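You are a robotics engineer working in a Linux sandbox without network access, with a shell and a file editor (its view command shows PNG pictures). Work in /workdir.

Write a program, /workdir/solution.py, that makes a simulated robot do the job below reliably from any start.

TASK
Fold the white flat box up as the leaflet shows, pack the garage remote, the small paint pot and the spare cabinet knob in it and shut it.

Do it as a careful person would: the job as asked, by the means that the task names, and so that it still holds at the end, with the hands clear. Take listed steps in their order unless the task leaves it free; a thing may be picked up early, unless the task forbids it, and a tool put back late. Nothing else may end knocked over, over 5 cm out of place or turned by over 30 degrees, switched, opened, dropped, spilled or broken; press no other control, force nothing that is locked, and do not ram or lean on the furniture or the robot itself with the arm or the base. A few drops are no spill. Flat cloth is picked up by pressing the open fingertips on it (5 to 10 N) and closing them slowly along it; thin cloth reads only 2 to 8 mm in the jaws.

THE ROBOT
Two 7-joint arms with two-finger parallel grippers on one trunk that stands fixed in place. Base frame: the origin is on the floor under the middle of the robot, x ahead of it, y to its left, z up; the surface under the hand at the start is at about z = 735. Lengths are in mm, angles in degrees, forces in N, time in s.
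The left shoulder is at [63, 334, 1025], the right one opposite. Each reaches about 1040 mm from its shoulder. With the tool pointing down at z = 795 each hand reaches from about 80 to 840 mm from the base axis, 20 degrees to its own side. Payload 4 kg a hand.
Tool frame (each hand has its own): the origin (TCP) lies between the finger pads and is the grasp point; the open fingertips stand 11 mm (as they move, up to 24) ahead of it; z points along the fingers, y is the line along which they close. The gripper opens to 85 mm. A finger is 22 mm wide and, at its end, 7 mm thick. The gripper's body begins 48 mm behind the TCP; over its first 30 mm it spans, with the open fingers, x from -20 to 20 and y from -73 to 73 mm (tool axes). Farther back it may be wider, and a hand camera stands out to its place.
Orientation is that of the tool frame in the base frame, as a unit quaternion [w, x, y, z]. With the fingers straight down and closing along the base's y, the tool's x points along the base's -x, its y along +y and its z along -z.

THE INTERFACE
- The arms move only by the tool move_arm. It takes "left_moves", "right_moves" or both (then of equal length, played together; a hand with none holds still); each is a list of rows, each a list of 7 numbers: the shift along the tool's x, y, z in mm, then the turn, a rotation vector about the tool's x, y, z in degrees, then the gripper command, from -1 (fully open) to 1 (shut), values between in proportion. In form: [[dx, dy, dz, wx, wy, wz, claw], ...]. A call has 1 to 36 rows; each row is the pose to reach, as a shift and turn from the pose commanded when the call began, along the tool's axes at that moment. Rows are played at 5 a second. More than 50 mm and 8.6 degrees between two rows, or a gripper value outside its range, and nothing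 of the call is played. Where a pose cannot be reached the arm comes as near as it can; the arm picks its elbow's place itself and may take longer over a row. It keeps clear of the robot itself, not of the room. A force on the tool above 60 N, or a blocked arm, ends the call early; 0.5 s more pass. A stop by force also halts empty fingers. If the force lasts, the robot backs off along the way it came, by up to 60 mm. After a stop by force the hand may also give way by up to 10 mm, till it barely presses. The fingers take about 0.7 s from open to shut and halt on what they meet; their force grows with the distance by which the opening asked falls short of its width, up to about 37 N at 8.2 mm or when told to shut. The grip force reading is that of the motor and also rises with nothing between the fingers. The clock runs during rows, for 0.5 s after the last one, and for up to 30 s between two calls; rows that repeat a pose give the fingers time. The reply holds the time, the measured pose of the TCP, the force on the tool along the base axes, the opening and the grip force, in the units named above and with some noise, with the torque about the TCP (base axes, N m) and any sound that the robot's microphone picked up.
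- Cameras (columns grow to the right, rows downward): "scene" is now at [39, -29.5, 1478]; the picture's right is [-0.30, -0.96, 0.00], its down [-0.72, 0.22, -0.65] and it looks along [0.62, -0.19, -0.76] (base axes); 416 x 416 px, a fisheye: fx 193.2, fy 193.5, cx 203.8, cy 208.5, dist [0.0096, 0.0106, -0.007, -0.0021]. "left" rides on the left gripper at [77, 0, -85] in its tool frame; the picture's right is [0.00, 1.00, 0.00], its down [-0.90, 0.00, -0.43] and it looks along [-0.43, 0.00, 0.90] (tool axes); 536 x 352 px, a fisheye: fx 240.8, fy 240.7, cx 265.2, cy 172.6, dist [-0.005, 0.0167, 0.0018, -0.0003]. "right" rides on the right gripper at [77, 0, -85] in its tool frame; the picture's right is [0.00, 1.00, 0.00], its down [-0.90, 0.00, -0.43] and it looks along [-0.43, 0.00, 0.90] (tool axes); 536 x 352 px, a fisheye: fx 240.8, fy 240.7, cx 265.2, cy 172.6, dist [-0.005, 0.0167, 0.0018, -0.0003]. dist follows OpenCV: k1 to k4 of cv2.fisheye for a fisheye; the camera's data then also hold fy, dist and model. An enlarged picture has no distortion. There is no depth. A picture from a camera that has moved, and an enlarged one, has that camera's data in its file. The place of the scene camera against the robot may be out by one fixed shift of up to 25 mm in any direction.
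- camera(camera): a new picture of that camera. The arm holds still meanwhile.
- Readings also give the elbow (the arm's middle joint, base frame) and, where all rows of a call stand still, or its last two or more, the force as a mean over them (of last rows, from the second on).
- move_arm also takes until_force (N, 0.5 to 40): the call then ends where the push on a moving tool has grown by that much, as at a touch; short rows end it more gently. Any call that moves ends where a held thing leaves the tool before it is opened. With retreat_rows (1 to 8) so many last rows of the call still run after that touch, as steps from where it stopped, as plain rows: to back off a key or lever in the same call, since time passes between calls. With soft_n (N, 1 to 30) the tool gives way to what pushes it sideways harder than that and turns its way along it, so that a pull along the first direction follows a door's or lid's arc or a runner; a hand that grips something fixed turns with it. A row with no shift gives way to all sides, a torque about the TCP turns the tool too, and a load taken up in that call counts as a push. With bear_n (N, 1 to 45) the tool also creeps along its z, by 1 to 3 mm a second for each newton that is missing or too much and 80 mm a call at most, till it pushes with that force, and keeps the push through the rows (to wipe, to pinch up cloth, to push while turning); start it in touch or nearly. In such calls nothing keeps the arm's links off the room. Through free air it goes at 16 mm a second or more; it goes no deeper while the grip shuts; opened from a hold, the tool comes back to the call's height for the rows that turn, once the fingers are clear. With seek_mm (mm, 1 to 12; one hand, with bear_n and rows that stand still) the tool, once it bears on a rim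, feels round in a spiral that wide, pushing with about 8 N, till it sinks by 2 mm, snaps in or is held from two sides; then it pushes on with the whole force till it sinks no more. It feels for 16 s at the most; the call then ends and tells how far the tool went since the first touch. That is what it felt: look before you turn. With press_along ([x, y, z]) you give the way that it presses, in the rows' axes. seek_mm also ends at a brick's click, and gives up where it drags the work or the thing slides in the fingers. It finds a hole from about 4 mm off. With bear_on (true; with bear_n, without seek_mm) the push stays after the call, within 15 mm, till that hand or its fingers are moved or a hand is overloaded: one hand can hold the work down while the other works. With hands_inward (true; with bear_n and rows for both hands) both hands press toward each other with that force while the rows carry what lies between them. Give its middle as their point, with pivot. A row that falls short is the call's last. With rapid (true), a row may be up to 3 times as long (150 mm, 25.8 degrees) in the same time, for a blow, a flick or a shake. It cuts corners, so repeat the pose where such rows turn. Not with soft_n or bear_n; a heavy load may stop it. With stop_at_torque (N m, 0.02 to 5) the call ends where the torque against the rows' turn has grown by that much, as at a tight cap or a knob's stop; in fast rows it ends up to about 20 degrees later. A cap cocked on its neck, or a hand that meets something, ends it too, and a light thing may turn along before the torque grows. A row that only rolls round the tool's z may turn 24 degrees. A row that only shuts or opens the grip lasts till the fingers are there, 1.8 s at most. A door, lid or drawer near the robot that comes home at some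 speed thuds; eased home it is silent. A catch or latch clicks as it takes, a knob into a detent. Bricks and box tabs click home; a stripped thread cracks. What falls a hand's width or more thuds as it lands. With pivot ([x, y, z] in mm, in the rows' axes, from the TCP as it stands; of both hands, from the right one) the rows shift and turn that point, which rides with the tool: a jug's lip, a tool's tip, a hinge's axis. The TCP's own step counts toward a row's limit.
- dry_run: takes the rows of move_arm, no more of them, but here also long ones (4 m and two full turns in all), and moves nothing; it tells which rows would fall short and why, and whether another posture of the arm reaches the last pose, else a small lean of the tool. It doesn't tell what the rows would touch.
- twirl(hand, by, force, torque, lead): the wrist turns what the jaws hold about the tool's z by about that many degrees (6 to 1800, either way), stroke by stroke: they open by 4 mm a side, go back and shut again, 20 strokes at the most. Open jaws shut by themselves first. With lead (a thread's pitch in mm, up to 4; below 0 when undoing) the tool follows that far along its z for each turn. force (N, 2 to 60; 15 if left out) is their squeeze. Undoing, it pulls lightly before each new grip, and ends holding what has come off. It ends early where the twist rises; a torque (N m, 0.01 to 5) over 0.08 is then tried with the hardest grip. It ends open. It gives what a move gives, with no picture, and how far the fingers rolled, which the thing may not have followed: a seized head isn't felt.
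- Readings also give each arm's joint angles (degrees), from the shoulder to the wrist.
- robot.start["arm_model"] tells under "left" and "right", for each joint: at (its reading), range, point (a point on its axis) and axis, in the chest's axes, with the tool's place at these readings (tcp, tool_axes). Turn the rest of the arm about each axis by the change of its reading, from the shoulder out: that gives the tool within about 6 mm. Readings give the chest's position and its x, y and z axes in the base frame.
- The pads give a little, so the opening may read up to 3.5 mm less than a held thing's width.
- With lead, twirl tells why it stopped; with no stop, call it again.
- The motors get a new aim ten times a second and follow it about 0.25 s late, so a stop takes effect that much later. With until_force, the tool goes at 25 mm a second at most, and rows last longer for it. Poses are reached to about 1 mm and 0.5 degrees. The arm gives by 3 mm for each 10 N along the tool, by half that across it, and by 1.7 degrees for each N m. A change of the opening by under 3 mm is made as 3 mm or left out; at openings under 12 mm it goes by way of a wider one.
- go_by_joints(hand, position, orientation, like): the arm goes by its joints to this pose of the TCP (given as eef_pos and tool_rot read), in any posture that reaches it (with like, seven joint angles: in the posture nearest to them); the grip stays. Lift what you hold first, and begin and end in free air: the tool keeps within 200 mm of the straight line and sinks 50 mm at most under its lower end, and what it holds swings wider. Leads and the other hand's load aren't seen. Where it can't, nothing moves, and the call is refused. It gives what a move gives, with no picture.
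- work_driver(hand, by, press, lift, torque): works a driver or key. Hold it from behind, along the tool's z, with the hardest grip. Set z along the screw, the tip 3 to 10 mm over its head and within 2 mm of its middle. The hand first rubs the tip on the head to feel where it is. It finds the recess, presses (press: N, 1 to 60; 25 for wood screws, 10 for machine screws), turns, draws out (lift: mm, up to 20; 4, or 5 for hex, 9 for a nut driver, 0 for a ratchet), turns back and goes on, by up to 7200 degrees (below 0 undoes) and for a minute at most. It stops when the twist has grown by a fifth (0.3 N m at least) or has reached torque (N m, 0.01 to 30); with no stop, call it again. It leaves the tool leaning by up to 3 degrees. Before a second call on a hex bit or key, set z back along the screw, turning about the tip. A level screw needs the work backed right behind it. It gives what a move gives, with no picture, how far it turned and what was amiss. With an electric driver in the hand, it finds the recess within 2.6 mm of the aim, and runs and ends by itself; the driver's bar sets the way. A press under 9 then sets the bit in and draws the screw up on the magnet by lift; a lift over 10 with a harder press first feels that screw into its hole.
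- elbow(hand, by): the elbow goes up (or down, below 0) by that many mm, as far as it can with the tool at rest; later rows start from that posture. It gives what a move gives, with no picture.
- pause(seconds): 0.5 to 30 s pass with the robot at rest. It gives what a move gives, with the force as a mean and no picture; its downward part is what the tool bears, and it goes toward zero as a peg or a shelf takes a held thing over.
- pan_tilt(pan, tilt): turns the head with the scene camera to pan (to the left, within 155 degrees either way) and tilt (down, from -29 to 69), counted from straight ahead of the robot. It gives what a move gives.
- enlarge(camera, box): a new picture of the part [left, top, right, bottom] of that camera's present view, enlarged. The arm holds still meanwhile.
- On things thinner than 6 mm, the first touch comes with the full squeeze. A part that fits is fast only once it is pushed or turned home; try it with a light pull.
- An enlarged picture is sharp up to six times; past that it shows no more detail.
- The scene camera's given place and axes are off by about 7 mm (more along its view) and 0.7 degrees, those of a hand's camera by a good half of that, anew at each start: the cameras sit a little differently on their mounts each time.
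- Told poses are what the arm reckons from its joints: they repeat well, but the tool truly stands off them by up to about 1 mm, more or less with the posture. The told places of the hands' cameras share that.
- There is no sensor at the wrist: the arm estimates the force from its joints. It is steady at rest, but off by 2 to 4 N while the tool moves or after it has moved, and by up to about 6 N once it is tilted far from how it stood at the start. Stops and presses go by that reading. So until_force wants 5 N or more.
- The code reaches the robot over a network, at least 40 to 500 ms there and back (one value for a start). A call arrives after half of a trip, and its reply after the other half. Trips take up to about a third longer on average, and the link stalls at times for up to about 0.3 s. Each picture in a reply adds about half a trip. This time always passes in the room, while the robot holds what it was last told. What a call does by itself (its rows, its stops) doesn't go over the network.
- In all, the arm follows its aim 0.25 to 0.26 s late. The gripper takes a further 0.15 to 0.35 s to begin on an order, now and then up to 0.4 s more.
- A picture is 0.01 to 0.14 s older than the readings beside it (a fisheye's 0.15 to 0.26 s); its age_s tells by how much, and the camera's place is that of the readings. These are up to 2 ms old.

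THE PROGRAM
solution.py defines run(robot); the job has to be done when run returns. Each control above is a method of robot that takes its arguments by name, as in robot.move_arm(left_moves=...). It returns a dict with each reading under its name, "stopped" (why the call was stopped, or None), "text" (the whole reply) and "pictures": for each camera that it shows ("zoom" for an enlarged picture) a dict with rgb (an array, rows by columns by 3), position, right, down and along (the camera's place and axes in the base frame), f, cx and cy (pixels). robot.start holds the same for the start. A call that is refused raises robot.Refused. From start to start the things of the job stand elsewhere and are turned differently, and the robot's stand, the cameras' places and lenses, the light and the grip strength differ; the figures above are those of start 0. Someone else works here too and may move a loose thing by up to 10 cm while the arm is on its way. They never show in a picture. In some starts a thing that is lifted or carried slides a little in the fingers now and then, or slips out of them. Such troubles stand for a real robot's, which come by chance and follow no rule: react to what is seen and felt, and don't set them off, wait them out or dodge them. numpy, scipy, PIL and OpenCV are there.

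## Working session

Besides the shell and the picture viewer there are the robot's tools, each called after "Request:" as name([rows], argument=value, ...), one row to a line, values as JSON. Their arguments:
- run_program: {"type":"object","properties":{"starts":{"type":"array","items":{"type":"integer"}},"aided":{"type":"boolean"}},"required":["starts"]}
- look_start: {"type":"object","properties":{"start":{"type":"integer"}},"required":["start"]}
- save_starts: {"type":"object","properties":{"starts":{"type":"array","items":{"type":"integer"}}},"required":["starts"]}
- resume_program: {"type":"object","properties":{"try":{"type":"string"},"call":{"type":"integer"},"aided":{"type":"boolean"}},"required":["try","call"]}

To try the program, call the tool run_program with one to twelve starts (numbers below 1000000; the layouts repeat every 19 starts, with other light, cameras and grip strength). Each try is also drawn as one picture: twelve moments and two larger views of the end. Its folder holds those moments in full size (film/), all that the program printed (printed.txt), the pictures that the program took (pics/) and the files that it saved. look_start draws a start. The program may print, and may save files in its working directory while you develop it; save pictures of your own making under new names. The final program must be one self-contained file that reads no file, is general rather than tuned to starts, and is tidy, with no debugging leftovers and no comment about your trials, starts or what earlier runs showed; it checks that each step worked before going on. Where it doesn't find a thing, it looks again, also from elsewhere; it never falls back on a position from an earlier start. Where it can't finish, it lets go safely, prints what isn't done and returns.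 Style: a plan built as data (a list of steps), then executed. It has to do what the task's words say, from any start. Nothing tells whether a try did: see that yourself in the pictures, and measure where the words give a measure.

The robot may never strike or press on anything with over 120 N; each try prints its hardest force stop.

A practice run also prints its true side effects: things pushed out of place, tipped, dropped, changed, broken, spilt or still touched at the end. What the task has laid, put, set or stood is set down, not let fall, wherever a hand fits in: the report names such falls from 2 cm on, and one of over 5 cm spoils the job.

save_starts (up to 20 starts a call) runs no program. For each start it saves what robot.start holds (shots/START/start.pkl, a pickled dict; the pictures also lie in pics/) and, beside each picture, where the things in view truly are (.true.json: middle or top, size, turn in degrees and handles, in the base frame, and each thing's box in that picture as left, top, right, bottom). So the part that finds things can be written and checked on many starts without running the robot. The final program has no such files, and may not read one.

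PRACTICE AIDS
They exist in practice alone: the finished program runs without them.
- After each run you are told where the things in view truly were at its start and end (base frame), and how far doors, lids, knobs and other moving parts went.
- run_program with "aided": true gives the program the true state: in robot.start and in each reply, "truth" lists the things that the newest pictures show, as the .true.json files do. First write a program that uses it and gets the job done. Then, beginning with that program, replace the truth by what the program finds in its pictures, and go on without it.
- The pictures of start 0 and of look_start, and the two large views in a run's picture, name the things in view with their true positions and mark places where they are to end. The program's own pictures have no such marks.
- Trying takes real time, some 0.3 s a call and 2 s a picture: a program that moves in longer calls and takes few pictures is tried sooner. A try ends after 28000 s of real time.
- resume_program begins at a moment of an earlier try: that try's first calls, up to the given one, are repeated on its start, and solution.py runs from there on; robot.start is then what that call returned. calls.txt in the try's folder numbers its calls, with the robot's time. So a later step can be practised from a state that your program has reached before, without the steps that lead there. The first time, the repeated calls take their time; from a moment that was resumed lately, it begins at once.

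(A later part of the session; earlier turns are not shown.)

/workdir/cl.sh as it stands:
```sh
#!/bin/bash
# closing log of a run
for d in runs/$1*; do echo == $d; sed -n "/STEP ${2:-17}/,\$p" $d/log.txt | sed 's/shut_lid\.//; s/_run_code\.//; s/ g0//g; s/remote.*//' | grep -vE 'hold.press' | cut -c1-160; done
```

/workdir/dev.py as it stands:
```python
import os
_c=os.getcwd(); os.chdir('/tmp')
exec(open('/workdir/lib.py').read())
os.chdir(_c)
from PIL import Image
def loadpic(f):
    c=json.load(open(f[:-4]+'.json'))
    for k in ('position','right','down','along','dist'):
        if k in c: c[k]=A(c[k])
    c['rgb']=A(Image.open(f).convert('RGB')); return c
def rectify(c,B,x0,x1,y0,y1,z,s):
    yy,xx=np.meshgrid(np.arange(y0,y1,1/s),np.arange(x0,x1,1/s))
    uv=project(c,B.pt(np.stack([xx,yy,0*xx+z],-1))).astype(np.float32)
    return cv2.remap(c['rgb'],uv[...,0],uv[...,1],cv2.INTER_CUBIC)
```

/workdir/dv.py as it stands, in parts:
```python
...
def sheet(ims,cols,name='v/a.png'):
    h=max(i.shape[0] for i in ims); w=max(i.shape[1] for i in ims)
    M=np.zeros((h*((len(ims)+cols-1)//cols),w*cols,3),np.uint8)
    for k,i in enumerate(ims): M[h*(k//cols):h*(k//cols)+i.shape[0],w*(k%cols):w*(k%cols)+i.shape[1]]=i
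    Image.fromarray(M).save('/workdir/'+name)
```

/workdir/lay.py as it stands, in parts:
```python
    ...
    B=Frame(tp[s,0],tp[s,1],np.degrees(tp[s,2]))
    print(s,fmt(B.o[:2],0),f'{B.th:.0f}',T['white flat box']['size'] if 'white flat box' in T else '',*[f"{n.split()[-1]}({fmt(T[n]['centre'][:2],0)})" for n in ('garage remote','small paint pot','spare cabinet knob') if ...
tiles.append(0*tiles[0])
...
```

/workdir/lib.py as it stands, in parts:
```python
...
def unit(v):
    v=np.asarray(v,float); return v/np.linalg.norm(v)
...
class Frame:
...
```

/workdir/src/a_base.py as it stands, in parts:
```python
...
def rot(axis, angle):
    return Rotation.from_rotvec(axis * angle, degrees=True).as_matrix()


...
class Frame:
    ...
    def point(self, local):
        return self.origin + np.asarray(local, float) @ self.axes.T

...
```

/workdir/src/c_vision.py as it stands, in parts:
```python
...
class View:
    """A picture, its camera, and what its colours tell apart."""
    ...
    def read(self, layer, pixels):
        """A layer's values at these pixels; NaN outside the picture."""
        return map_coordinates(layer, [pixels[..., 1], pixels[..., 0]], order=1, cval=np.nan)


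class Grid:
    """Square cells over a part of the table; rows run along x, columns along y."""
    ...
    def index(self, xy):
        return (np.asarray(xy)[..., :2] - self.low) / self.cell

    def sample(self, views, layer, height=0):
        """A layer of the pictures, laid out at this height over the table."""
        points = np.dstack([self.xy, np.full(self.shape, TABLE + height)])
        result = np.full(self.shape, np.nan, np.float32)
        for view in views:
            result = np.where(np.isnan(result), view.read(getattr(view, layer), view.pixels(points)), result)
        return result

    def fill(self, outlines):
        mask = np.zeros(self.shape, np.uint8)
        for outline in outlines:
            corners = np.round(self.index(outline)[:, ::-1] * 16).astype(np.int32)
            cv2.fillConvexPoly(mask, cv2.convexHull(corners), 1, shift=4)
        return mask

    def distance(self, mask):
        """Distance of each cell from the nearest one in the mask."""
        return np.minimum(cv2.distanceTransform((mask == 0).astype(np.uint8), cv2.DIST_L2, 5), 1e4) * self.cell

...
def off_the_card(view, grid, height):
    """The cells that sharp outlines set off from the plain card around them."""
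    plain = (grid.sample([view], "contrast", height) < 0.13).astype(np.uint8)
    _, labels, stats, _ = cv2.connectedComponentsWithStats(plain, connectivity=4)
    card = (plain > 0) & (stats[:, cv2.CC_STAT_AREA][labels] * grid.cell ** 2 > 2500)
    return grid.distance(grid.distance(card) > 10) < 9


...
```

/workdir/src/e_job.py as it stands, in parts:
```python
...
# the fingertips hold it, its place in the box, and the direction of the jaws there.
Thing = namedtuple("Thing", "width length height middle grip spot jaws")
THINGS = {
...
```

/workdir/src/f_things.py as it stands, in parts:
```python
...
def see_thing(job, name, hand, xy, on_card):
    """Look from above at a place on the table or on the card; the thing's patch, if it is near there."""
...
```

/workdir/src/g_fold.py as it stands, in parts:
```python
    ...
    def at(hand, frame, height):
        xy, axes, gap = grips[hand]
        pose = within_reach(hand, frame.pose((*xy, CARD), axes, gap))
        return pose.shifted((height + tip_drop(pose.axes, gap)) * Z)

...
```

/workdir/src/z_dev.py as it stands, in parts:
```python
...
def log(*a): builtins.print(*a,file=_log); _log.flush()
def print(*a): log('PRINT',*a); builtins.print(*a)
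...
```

```bash
cd /workdir; cat dv.py t9.py; ./cl.sh 043_start18 15 | cut -c1-220 | head -60
```

```text
import glob,pickle,time,sys,json,os
from PIL import Image
exec(''.join(open(f'/workdir/src/{n}.py').read() for n in ('a_base','b_model','c_vision')))
def loadpic(f):
    c=json.load(open(f[:-4]+'.json'))
    for k in ('position','right','down','along','dist'):
        if k in c: c[k]=np.array(c[k])
    c['rgb']=np.array(Image.open(f).convert('RGB')); return c
def overlay(v,b,s=1.5,reach=2):
    im=cv2.resize(v.picture['rgb'],None,fx=s,fy=s,interpolation=cv2.INTER_CUBIC)
    e=expected_marks(v,b,PANELS); m,_=find_marks(v,b,PANELS,reach)
    P=lambda p:tuple(int(x) for x in np.clip((p+.5)*s-.5,-50,3000).round())
    for p in e.pixel: cv2.circle(im,P(p),1,(255,0,0),-1)
    for p,br in zip(m.pixel,m.brown): cv2.circle(im,P(p),1,(0,255,255) if br else (0,0,255),-1)
    return im
def sheet(ims,cols,name='v/a.png'):
    h=max(i.shape[0] for i in ims); w=max(i.shape[1] for i in ims)
    M=np.zeros((h*((len(ims)+cols-1)//cols),w*cols,3),np.uint8)
    for k,i in enumerate(ims): M[h*(k//cols):h*(k//cols)+i.shape[0],w*(k%cols):w*(k%cols)+i.shape[1]]=i
    Image.fromarray(M).save('/workdir/'+name)
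from dv import *
ims=[]
for d,n in (('038_start11',450),('038_start0',448),('038_start1',442),('038_start8',411)):
    n=max(int(f[-8:-4]) for f in glob.glob(f'runs/{d}/views/*') if int(f[-8:-4])<=n)
    p=pickle.load(open(f'runs/{d}/views/{n:04d}.pkl','rb')); v=View(p['camera'],p['picture'],p['mounts'])
    xy=np.array(p['box'][0][:2]); g=Grid(xy-120,xy+120,1); m=off_the_card(v,g,20)
    L=np.clip(np.nan_to_num(g.sample([v],'light',20))*110,0,255).astype(np.uint8); im=np.dstack([L,L,L]); im[np.nan_to_num(g.sample([v],'contrast',20))>.13,2]=255; im[m,0]=255
    ims.append(im)
sheet(ims,4)
== runs/043_start18
STEP 15 pack the small paint pot @413 t=991.4
SURVEY [416] pot(599,-381) knob(534,377)
  [417] see_thing.travel R(144.9,-446.6,120.3) g85 F(0,0,-0)
  [418] see_thing.hand_view
  [420] travel.travel R(178.1,-448.0,73.9) g74 F(-0,0,2)
  [421] pack.pick_up R(178.4,-448.2,14.7) g74 F(1,0,1)
  [422] pack.pick_up R(178.4,-448.1,8.3) g47 F(1,0,1)
  [423] pick_up.rise R(178.5,-448.3,20.5) g47 F(1,1,-2) pot(598,-379,760 y-122 t0)
  [424] carry.carry R(154.5,-9.2,42.4) g47 F(-0,1,0) pot(570,60,782 y-122 t0)
  [425] carry.carry R(158.8,0.2,42.1) g47 F(-0,-0,-1) pot(574,69,782 y-122 t0)
  [426] carry.carry R(54.8,-7.3,79.6) g47 F(0,1,-1) pot(470,61,820 y-122 t0)
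DROPPING small paint pot
  [427] pack.carry R(54.5,-7.0,107.2) F(0,2,0) pot(470,61,751 y-127 t0)
  [428] check_hold.rise R(54.8,-6.8,178.8) F(1,1,-2)
PRINT pack the small paint pot: the small paint pot is not in the fingers
  [429] let_go R(54.8,-7.3,237.7) g12 F(1,1,-2)
  [430] park.travel R(-38.2,-527.4,304.0) g47 F(2,1,0)
LOOK [432] at(414.6,67.5,0.6) err(0.6,0.5,0.6) BW=17.6/18? Lid=6.6/6
SURVEY [435] knob(534,376)
  [436] see_thing.travel L(-28.4,21.5,120.0) g85 F(-1,1,1)
  [437] see_thing.hand_view
  [439] park.travel L(-31.8,392.9,304.1) g46 F(-1,-1,1)
  [440] see_thing.travel L(-70.2,326.4,120.2) g85 F(-1,-1,-1)
  [441] see_thing.hand_view
  [443] park.travel L(-32.0,392.3,303.6) g46 F(1,-1,-0)
  [444] see_thing.travel L(149.9,327.2,120.6) g85 F(-1,-1,1)
  [445] see_thing.hand_view
  [447] park.travel L(-32.2,392.9,303.8) g46 F(-1,1,-0)
  [448] see_thing.travel L(-70.6,165.2,119.9) g85 F(-1,-0,1)
  [449] see_thing.hand_view
  [451] park.travel L(-31.9,393.2,304.1) g46 F(-0,1,-1)
  [452] see_thing.travel L(148.3,159.5,120.5) g85 F(-0,-0,0)
  [453] see_thing.hand_view
  [455] see_thing.travel L(210.1,42.5,289.9) g85 F(0,-0,0)
  [456] see_thing.hand_view
  [458] park.travel L(-32.1,392.9,303.8) g46 F(-0,-0,1)
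  [459] see_thing.travel R(-76.5,-397.4,120.8) g85 F(0,0,-0)
  [460] see_thing.hand_view
  [462] park.travel R(-37.8,-527.8,304.1) g46 F(1,1,-0)
  [463] see_thing.travel R(143.1,-398.9,119.6) g85 F(0,2,0)
  [464] see_thing.hand_view
  [466] see_thing.travel R(21.1,-509.6,120.3) g85 F(0,2,0)
  [467] see_thing.hand_view
  [469] park.travel R(-38.1,-527.7,304.3) g46 F(-0,2,0)
  [470] see_thing.travel R(-73.3,-550.6,120.8) g85 F(0,1,1)
  [471] see_thing.hand_view
  [473] park.travel R(-37.8,-527.2,304.9) g46 F(-0,1,-1)
  [474] see_thing.travel R(144.0,-558.5,120.0) g85 F(0,0,-1)
  [475] see_thing.hand_view
  [477] park.travel R(-38.7,-527.2,304.1) g46 F(1,2,-1)
PRINT pack the small paint pot: the small paint pot is not seen
LOOK [479] at(414.6,67.6,0.5) err(0.6,0.6,0.5) BW=17.6/18? Lid=6.5/6
SURVEY [482] knob(536,377)
  [483] see_thing.travel L(-28.7,21.2,119.8) g85 F(-0,-0,0)
  [484] see_thing.hand_view
  [486] park.travel L(-31.8,392.7,303.6) g46 F(0,1,0)
  [487] see_thing.travel L(-70.2,326.2,120.2) g85 F(-1,-0,-1)
  [488] see_thing.hand_view
  [490] park.travel L(-31.4,393.0,303.8) g46 F(-0,-1,0)
```

```bash
cd /workdir; grep -n "out of reach" runs/043_start15/log.txt | cut -c1-700; grep -c "out of reach" runs/04[123]*/log.txt; grep -h "out of reach" runs/043*/log.txt | cut -c1-330 | head -30; cat arm.py
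```

```text
374:  [409] carry.carry R(155.9,0.3,60.4) g46 F(0,1,-1) pot(629,72,801 y54 t4) ## right hand out of reach, approached as far as the arm can: row 2 (row 2: joint 4 at its end (1 is at the shoulder); short by 19.0 mm and 0.0 degrees)
375:PRINT pack the small paint pot: a pose is out of reach
379:  [413] set_down.rise R(154.1,-0.9,89.0) g58 F(0,1,-1) ## right hand out of reach, approached as far as the arm can: row 3 (row 3: joint 4 at its end (1 is at the shoulder); short by 12.0 mm and 0.0 degrees)
380:PRINT pack the small paint pot: a pose is out of reach
runs/041_start3/log.txt:0
runs/042_start3/log.txt:0
runs/043_start0/log.txt:0
runs/043_start12/log.txt:0
runs/043_start13/log.txt:0
runs/043_start14/log.txt:0
runs/043_start15/log.txt:4
runs/043_start16/log.txt:0
runs/043_start18/log.txt:0
runs/043_start2/log.txt:0
runs/043_start4/log.txt:0
runs/043_start7/log.txt:0
runs/043_start8/log.txt:0
runs/043_start9/log.txt:0
  [409] carry.carry R(155.9,0.3,60.4) g46 F(0,1,-1) pot(629,72,801 y54 t4) ## right hand out of reach, approached as far as the arm can: row 2 (row 2: joint 4 at its end (1 is at the shoulder); short by 19.0 mm and 0.0 degrees)
PRINT pack the small paint pot: a pose is out of reach
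  [413] set_down.rise R(154.1,-0.9,89.0) g58 F(0,1,-1) ## right hand out of reach, approached as far as the arm can: row 3 (row 3: joint 4 at its end (1 is at the shoulder); short by 12.0 mm and 0.0 degrees)
PRINT pack the small paint pot: a pose is out of reach
from dev import *
AM=pickle.load(open('/workdir/shots/0/start.pkl','rb'))['arm_model']
def fk(h,q):
    m=AM[h]; R=np.eye(3); t=np.zeros(3); pts=[];axs=[]
    for i in range(7):
        p=R@A(m['point'][i])+t; a=R@unit(m['axis'][i]); pts.append(p); axs.append(a)
        Q=rot(a,q[i]-m['at'][i]) if abs(q[i]-m['at'][i])>1e-9 else np.eye(3)
        R=Q@R; t=Q@(t-p)+p
    o=A([0,0,1024.9])
    return R@A(m['tcp'])+t+o,R@A(m['tool_axes']).T,A(pts)+o,A(axs)
def ik(h,P,q0):
    q=A(q0,float)
    for it in range(60):
        p,R,pts,ax=fk(h,q)
        e=np.r_[P.p-p,200*Rot.from_matrix(P.R@R.T).as_rotvec()]
        if np.abs(e).max()<0.2: break
        J=np.r_[np.cross(ax,p-pts).T,200*ax.T]
        d=np.degrees(J.T@np.linalg.solve(J@J.T+100*np.eye(6),e))
        q+=d*min(1,10/np.abs(d).max())
    return q,pts
if __name__=='__main__':
    d=pickle.load(open('shots/5/start.pkl','rb'))
    for h in ('left','right'): print(fk(h,d[h+'_joint angles'])[0],d[h+'_eef_pos'])
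    for s in range(19):
        d=pickle.load(open(f'shots/{s}/start.pkl','rb')); print(s,d['left_joint angles'],d['right_joint angles'])
```

```bash
cd /workdir; cat > t10.py <<'E'
from dv import *
ims=[]
L=[('043_start18',438),('043_start18',485),('043_start15',459),('043_start15',462)]
import re
for l in open('runs/043_start7/log.txt'):
    m=re.match(r'\s+\[(\d+)\] see_thing.hand_view',l)
    if m and int(m.group(1))>400: print(m.group(1),end=' ')
for d,n in L:
    p=pickle.load(open(f'runs/{d}/views/{n:04d}.pkl','rb')); ims.append(p['picture']['rgb'])
sheet(ims,2)
E
python3 t10.py; ./cl.sh 043_start7 16 | cut -c1-150 | grep -v "park.travel" | head -120
```

```text
409 428 432 435 439 442 446 450 454 458 461 465 469 478 482 485 489 492 507 511 514 518 521 536 540 543 547 550 == runs/043_start7
STEP 16 pack the spare cabinet knob @404 t=998.8
SURVEY [407] knob(618,346)
  [408] see_thing.travel L(138.4,272.0,120.0) g85 F(1,-0,-0)
  [409] see_thing.hand_view
  [411] travel.travel L(175.1,274.0,73.1) g56 F(-0,-0,-2)
  [412] pack.pick_up L(175.1,274.9,13.6) g56 F(0,-0,-1)
  [413] pack.pick_up L(174.9,274.9,9.8) g30 F(0,-0,-1)
  [414] pick_up.rise L(175.3,275.0,22.0) g30 F(1,1,-2) knob(620,348,760 y-131 t0)
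  [415] carry.carry L(19.7,196.4,44.4) g30 F(0,1,-1) knob(464,270,782 y-154 t0)
  [416] carry.carry L(-1.0,164.9,44.2) g30 F(0,2,-2) knob(444,238,782 y-159 t0)
  [417] carry.carry L(-35.2,8.4,82.1) g30 F(0,1,-2) knob(409,82,820 y180 t0)
DROPPING spare cabinet knob
  [418] pack.carry L(-35.3,8.6,112.0) F(2,-0,-0) 
  [419] check_hold.rise L(-35.5,8.3,182.2) F(1,-1,-2)
PRINT pack the spare cabinet knob: the spare cabinet knob is not in the fingers
  [420] let_go L(-35.7,8.5,241.6) g12 F(1,1,-2)
LOOK [423] at(444.0,73.5,-0.2) err(-0.0,-0.5,-0.2) BW=16.7/18? Lid=7.4/6
SURVEY [426] 
  [427] see_thing.travel L(-28.8,19.6,119.8) g85 F(1,0,-1)
  [428] see_thing.hand_view
  [431] see_thing.travel L(-51.4,414.5,120.0) g85 F(1,1,-1)
  [432] see_thing.hand_view
  [434] see_thing.travel L(-126.2,288.4,119.8) g85 F(1,1,-0)
  [435] see_thing.hand_view
  [438] see_thing.travel L(166.3,419.9,119.7) g85 F(1,-0,-1)
  [439] see_thing.hand_view
  [441] see_thing.travel L(32.8,483.5,120.4) g85 F(1,2,-1)
  [442] see_thing.hand_view
  [445] see_thing.travel L(-54.0,250.1,119.6) g85 F(0,0,-1)
  [446] see_thing.hand_view
  [449] see_thing.travel L(166.1,250.5,120.0) g85 F(2,-0,-1)
  [450] see_thing.hand_view
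  [453] see_thing.travel R(-52.9,-310.2,118.8) g85 F(-0,-1,1)
  [454] see_thing.hand_view
  [457] see_thing.travel R(167.1,-307.1,119.7) g85 F(1,0,1)
  [458] see_thing.hand_view
  [460] see_thing.travel R(33.0,-225.1,119.2) g85 F(-0,1,-0)
  [461] see_thing.hand_view
  [464] see_thing.travel R(-53.8,-464.8,118.3) g85 F(0,1,1)
  [465] see_thing.hand_view
  [468] see_thing.travel R(166.5,-466.8,118.7) g85 F(0,-0,0)
  [469] see_thing.hand_view
PRINT pack the spare cabinet knob: the spare cabinet knob is not seen
LOOK [473] at(444.0,73.6,-0.2) err(-0.0,-0.4,-0.2) BW=16.8/18? Lid=7.3/6
SURVEY [476] 
  [477] see_thing.travel L(-28.8,19.5,119.4) g85 F(-0,1,-2)
  [478] see_thing.hand_view
  [481] see_thing.travel L(-50.9,414.4,119.7) g85 F(1,-0,-1)
  [482] see_thing.hand_view
  [484] see_thing.travel L(-123.8,288.1,119.9) g85 F(0,0,-1)
  [485] see_thing.hand_view
  [488] see_thing.travel L(167.1,420.2,120.0) g85 F(1,1,0)
  [489] see_thing.hand_view
  [491] see_thing.travel L(32.8,482.9,119.2) g85 F(-0,-0,-1)
  [492] see_thing.hand_view
  [494] travel.travel L(9.5,360.5,73.5) g56 F(-0,1,0)
  [495] pack.pick_up L(9.5,361.0,13.2) g56 F(2,-0,-1)
  [496] pack.pick_up L(9.5,361.0,9.2) F(2,-0,-1)
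  [497] pick_up.rise L(9.2,361.5,21.5) F(2,1,-1)
  [498] check_hold.rise L(9.7,361.1,92.2) F(-0,1,-2)
PRINT pack the spare cabinet knob: the spare cabinet knob is not in the fingers
  [499] let_go L(9.5,361.6,151.5) g12 F(-1,-0,-0)
LOOK [502] at(443.9,73.6,-0.2) err(-0.1,-0.4,-0.2) BW=16.7/18? Lid=7.4/6
SURVEY [505] 
  [506] see_thing.travel L(-29.9,19.8,118.5) g85 F(-1,-0,-1)
  [507] see_thing.hand_view
  [510] see_thing.travel L(-52.1,414.0,119.2) g85 F(0,0,1)
  [511] see_thing.hand_view
  [513] see_thing.travel L(-127.2,287.8,119.4) g85 F(0,2,-1)
  [514] see_thing.hand_view
  [517] see_thing.travel L(167.3,419.9,119.4) g85 F(0,1,-0)
  [518] see_thing.hand_view
  [520] see_thing.travel L(31.9,483.9,119.6) g85 F(-0,0,-2)
  [521] see_thing.hand_view
  [523] travel.travel L(2.2,361.9,73.1) g56 F(0,-0,-1)
  [524] pack.pick_up L(2.4,361.9,13.3) g56 F(1,-0,-1)
  [525] pack.pick_up L(2.1,361.8,8.6) F(1,0,-1)
  [526] pick_up.rise L(2.3,361.7,20.9) F(1,1,-1)
  [527] check_hold.rise L(2.1,361.4,90.9) F(1,0,-1)
PRINT pack the spare cabinet knob: the spare cabinet knob is not in the fingers
  [528] let_go L(2.7,361.4,150.9) g12 F(1,0,-1)
LOOK [531] at(444.0,73.6,-0.2) err(-0.0,-0.4,-0.2) BW=16.8/18? Lid=7.3/6
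SURVEY [534] 
  [535] see_thing.travel L(-28.2,20.2,119.4) g85 F(1,1,0)
  [536] see_thing.hand_view
  [539] see_thing.travel L(-51.4,414.3,120.0) g85 F(0,0,0)
  [540] see_thing.hand_view
  [542] see_thing.travel L(-126.6,287.6,119.9) g85 F(1,1,-1)
  [543] see_thing.hand_view
  [546] see_thing.travel L(166.8,420.4,119.8) g85 F(1,0,-0)
  [547] see_thing.hand_view
  [549] see_thing.travel L(32.2,483.4,119.7) g85 F(0,1,-1)
  [550] see_thing.hand_view
  [552] travel.travel L(1.6,360.0,73.5) g56 F(0,-1,0)
  [553] pack.pick_up L(1.7,360.7,13.6) g56 F(1,0,-1)
  [554] pack.pick_up L(1.7,360.7,9.3) F(0,0,-1)
  [555] pick_up.rise L(1.5,360.6,21.5) F(-0,0,-1)
  [556] check_hold.rise L(2.2,360.8,91.8) F(1,-1,-1)
PRINT pack the spare cabinet knob: the spare cabinet knob is not in the fingers
  [557] let_go L(1.4,361.0,150.9) g12 F(2,0,-1)
LOOK [560] at(444.0,73.6,-0.2) err(-0.0,-0.4,-0.2) BW=16.8/18? Lid=7.3/6
PRINT Not done: pack the spare cabinet knob
```

```bash
cd /workdir; cat > t10.py <<'E'
from dv import *
ims=[]
L=[('043_start18',438),('043_start15',459),('043_start15',462),('043_start7',429),('043_start7',493),('043_start7',490)]
for d,n in L:
    p=pickle.load(open(f'runs/{d}/views/{n:04d}.pkl','rb')); ims.append(p['picture']['rgb'])
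sheet(ims,3)
E
python3 t10.py
```

```text
(no output)
```

View /workdir/v/a.png

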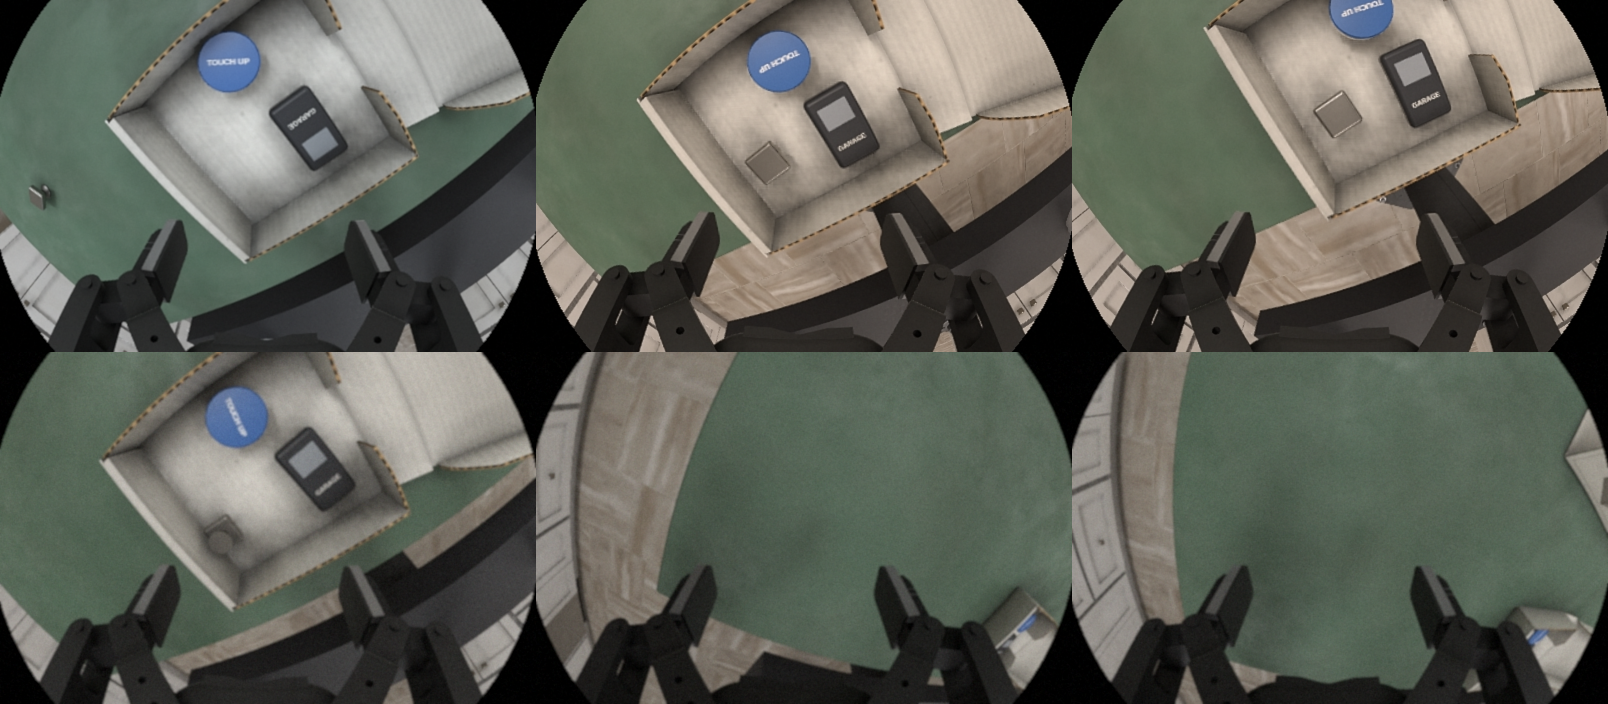

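```bash
cd /workdir; cat > t10.py <<'E'
from dv import *
import re
L=[]
for d in sorted(glob.glob('runs/0[34]*')):
    if not os.path.exists(d+'/log.txt') or not os.path.isdir(d+'/views'): continue
    txt=open(d+'/log.txt').read().split('\n')
    for i,l in enumerate(txt):
        m=re.match(r'\s+\[(\d+)\] see_thing.travel [LR]\(([-\d.]+),([-\d.]+),([-\d.]+)',l)
        if m and abs(float(m.group(2)))<90 and abs(float(m.group(3)))<100:
            n=int(m.group(1))+2
            if os.path.exists(f'{d}/views/{n:04d}.pkl'): L.append((d,n))
print(L)
pickle.dump(L,open('v/L.pkl','wb'))
E
python3 t10.py
```

```text
[('runs/043_start15', 459), ('runs/043_start15', 462), ('runs/043_start16', 382), ('runs/043_start18', 438), ('runs/043_start18', 485), ('runs/043_start18', 532), ('runs/043_start18', 579), ('runs/043_start7', 429), ('runs/043_start7', 479), ('runs/043_start7', 508), ('runs/043_start7', 537), ('runs/043_start9', 377), ('runs/043_start9', 380)]
```

```bash
cd /workdir; cat > t10.py <<'E'
from dv import *
L=[('runs/043_start15', 459), ('runs/043_start16', 382), ('runs/043_start18', 438), ('runs/043_start7', 429), ('runs/043_start9', 377),('runs/038_start11',450),('runs/038_start0',448),('runs/038_start1',442),('runs/038_start8',411)]
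ims=[];ims2=[];ims3=[]
for d,n in L:
    n=max(int(f[-8:-4]) for f in glob.glob(f'{d}/views/*') if int(f[-8:-4])<=n)
    p=pickle.load(open(f'{d}/views/{n:04d}.pkl','rb')); v=View(p['camera'],p['picture'],p['mounts'])
    xy=np.array(p['box'][0][:2]); g=Grid(xy-100,xy+100,1); m=off_the_card(v,g,20)
    l=np.nan_to_num(g.sample([v],'light',20))
    Lm=np.clip(l*110,0,255).astype(np.uint8); im=np.dstack([Lm,Lm,Lm]); im[m,0]=255
    ims.append(im)
    bg=cv2.morphologyEx(l,cv2.MORPH_CLOSE,cv2.getStructuringElement(cv2.MORPH_ELLIPSE,(59,59)))
    r=l/(bg+1e-3); R=np.clip(r*255,0,255).astype(np.uint8); im=np.dstack([R,R,R]); im[r<0.68,0]=255
    ims2.append(im)
    c=np.nan_to_num(g.sample([v],'contrast',20)); C=np.clip(c*700,0,255).astype(np.uint8); ims3.append(np.dstack([C,C,C]))
sheet(ims+ims2+ims3,9)
E
python3 t10.py
```

```text
(no output)
```

View /workdir/v/a.png

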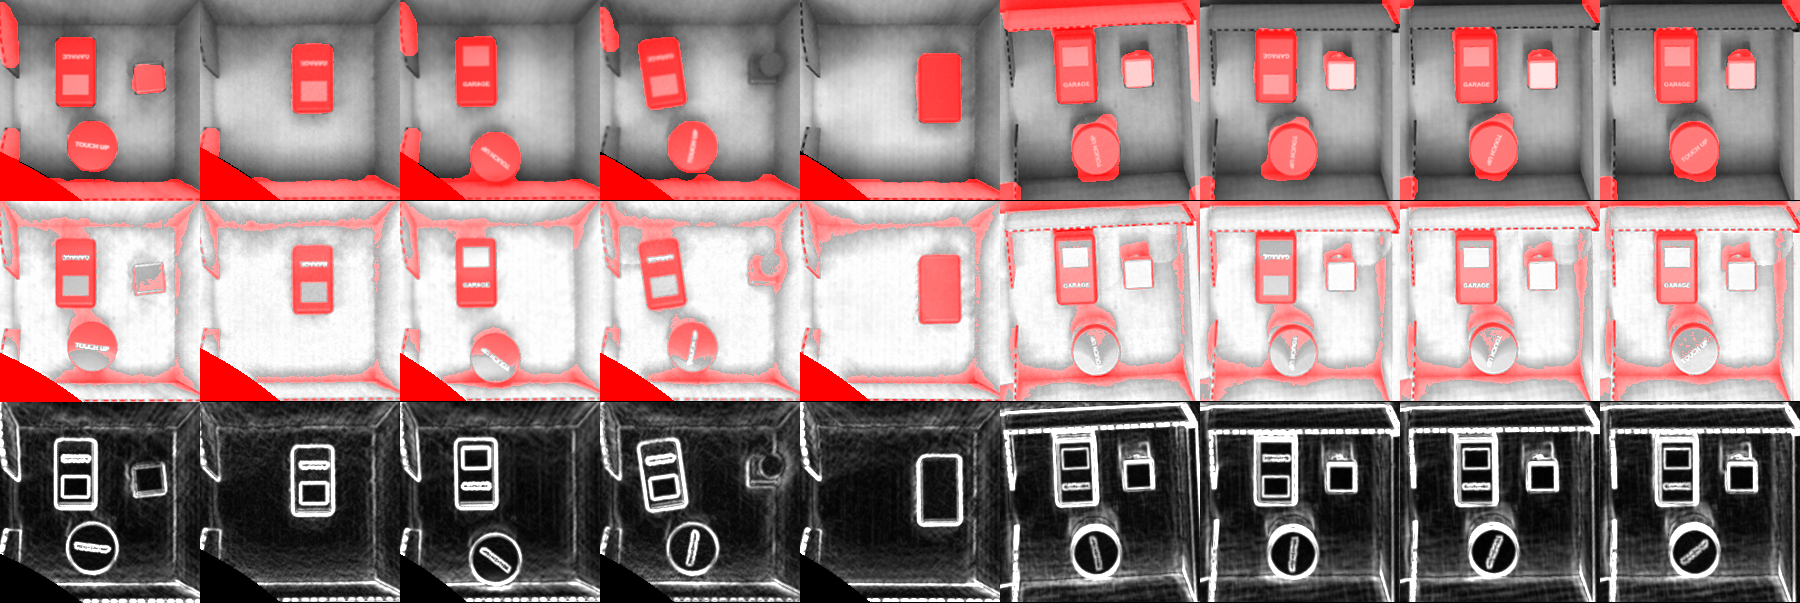

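```bash
cd /workdir; cat > t10.py <<'E'
from dv import *
Thing = namedtuple("Thing", "width length height middle grip spot jaws")
THINGS = {
    "garage remote": Thing(42, 70, 17, 8, 3, (-30, -24), 90),
    "small paint pot": Thing(48, 48, 26, 20, 8, (44, -8), 90),
    "spare cabinet knob": Thing(30, 30, 25, 21, 10, (-28, 40), 0),
}
def match_outline(view, grid, height, outline, allowed):
    edges = 0
    for layer in (np.log(grid.sample([view], "light", height) + 0.1), grid.sample([view], "brown", height)):
        dx, dy = np.nan_to_num(np.gradient(layer))
        edges = edges + (dx + 1j * dy) ** 2
    edges = edges / (np.abs(edges) + K ** 2)
    edges = np.dstack([edges.real, edges.imag]).astype(np.float32)
    best = (0, None, 0)
    for turn in range(0, 180, 5):
        points = outline @ rot(Z, turn)[:2, :2].T
        way = unit(np.roll(points, -1, axis=0) - points) @ [1, 1j]
        cells = tuple(np.round(points.T / grid.cell).astype(int) + 45)
        pattern = np.zeros((91, 91), np.complex64); np.add.at(pattern, cells, -way ** 2 / len(points))
        score = (cv2.filter2D(edges[..., 0], -1, pattern.real) + cv2.filter2D(edges[..., 1], -1, pattern.imag)) * allowed
        if score.max() > best[0]:
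            best = score.max(), grid.xy[np.unravel_index(score.argmax(), score.shape)], turn
    return best
def outline(name):
    t=THINGS[name]; a=np.radians(np.arange(0,360,3)); d=np.c_[np.cos(a),np.sin(a)]
    return d/np.linalg.norm(d/[t.width/2,t.length/2],2 if 'pot' in name else 12,axis=1)[:,None]
L=[('runs/043_start15', 459), ('runs/043_start16', 382), ('runs/043_start18', 438), ('runs/043_start7', 429), ('runs/043_start9', 377),('runs/038_start11',450),('runs/038_start0',448),('runs/038_start1',442),('runs/038_start8',411)]
ims=[]
for K in (0.015,0.03):
  for d,n in L:
    n=max(int(f[-8:-4]) for f in glob.glob(f'{d}/views/*') if int(f[-8:-4])<=n)
    p=pickle.load(open(f'{d}/views/{n:04d}.pkl','rb')); v=View(p['camera'],p['picture'],p['mounts'])
    F=Frame(*p['box'][0]); xy=F.origin[:2]; g=Grid(xy-100,xy+100,1)
    l=np.nan_to_num(g.sample([v],'light',20)); Lm=np.clip(l*110,0,255).astype(np.uint8); im=np.dstack([Lm,Lm,Lm])
    allowed=g.fill([F.point([(x,y,0) for x in(-75,75) for y in (-80,72)])]).astype(np.float32); o=f'{d[5:]}'
    for name,t in THINGS.items():
        t0=time.time(); s,c,turn=match_outline(v,g,t.height-2,outline(name),allowed)
        pts=outline(name)@rot(Z,turn)[:2,:2].T+c
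        for q in g.index(pts): cv2.circle(im,(int(round(q[1])),int(round(q[0]))),0,(255,0,0) if s>.5 else (0,0,255))
        T=p['T'].get(name); o+=f' | {name.split()[-1]} {s:.2f} err {np.round(c-T["centre"][:2]) if T else None}'
        if s>.5: allowed*=g.distance(g.fill([pts]))>10
    print(K,o,round(time.time()-t0,2)); ims.append(im)
sheet(ims,9)
E
python3 t10.py
```

```text
0.015 043_start15 | remote 0.97 err [0. 0.] | pot 0.99 err [0. 0.] | knob 0.77 err [ 0. -1.] 0.19
0.015 043_start16 | remote 0.96 err [ 1. -1.] | pot 0.32 err [-140.  521.] | knob 0.38 err [-119. -283.] 0.18
0.015 043_start18 | remote 0.97 err [1. 1.] | pot 0.99 err [1. 2.] | knob 0.48 err [-182. -378.] 0.19
0.015 043_start7 | remote 0.96 err [-0. -0.] | pot 0.99 err [-0.  1.] | knob 0.61 err [ 4. -5.] 0.18
0.015 043_start9 | remote 0.96 err [ 0. -1.] | pot 0.34 err [-243.  343.] | knob 0.37 err [ -65. -444.] 0.18
0.015 038_start11 | remote 0.92 err [0. 1.] | pot 0.98 err [ 1. -0.] | knob 0.84 err [ 2. -0.] 0.18
0.015 038_start0 | remote 0.93 err [ 1. -0.] | pot 0.98 err [ 2. -0.] | knob 0.92 err [ 1. -0.] 0.18
0.015 038_start1 | remote 0.95 err [-1.  0.] | pot 0.98 err [2. 1.] | knob 0.83 err [1. 0.] 0.18
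0.015 038_start8 | remote 0.95 err [-0.  1.] | pot 0.97 err [2. 2.] | knob 0.84 err [2. 1.] 0.17
0.03 043_start15 | remote 0.97 err [0. 0.] | pot 0.98 err [0. 0.] | knob 0.73 err [-1.  2.] 0.19
0.03 043_start16 | remote 0.96 err [ 1. -1.] | pot 0.25 err [-142.  391.] | knob 0.29 err [-121. -407.] 0.18
0.03 043_start18 | remote 0.96 err [1. 1.] | pot 0.98 err [1. 2.] | knob 0.42 err [-182. -377.] 0.18
0.03 043_start7 | remote 0.94 err [-0. -0.] | pot 0.98 err [-0.  1.] | knob 0.56 err [ 4. -5.] 0.18
0.03 043_start9 | remote 0.95 err [ 0. -1.] | pot 0.29 err [-243.  343.] | knob 0.30 err [-163. -462.] 0.19
0.03 038_start11 | remote 0.89 err [0. 1.] | pot 0.97 err [ 2. -0.] | knob 0.81 err [ 2. -0.] 0.18
0.03 038_start0 | remote 0.91 err [ 1. -0.] | pot 0.97 err [ 2. -0.] | knob 0.89 err [ 1. -0.] 0.19
0.03 038_start1 | remote 0.94 err [-1.  0.] | pot 0.97 err [2. 1.] | knob 0.82 err [1. 0.] 0.19
0.03 038_start8 | remote 0.93 err [-0.  1.] | pot 0.96 err [2. 2.] | knob 0.81 err [2. 1.] 0.19
```

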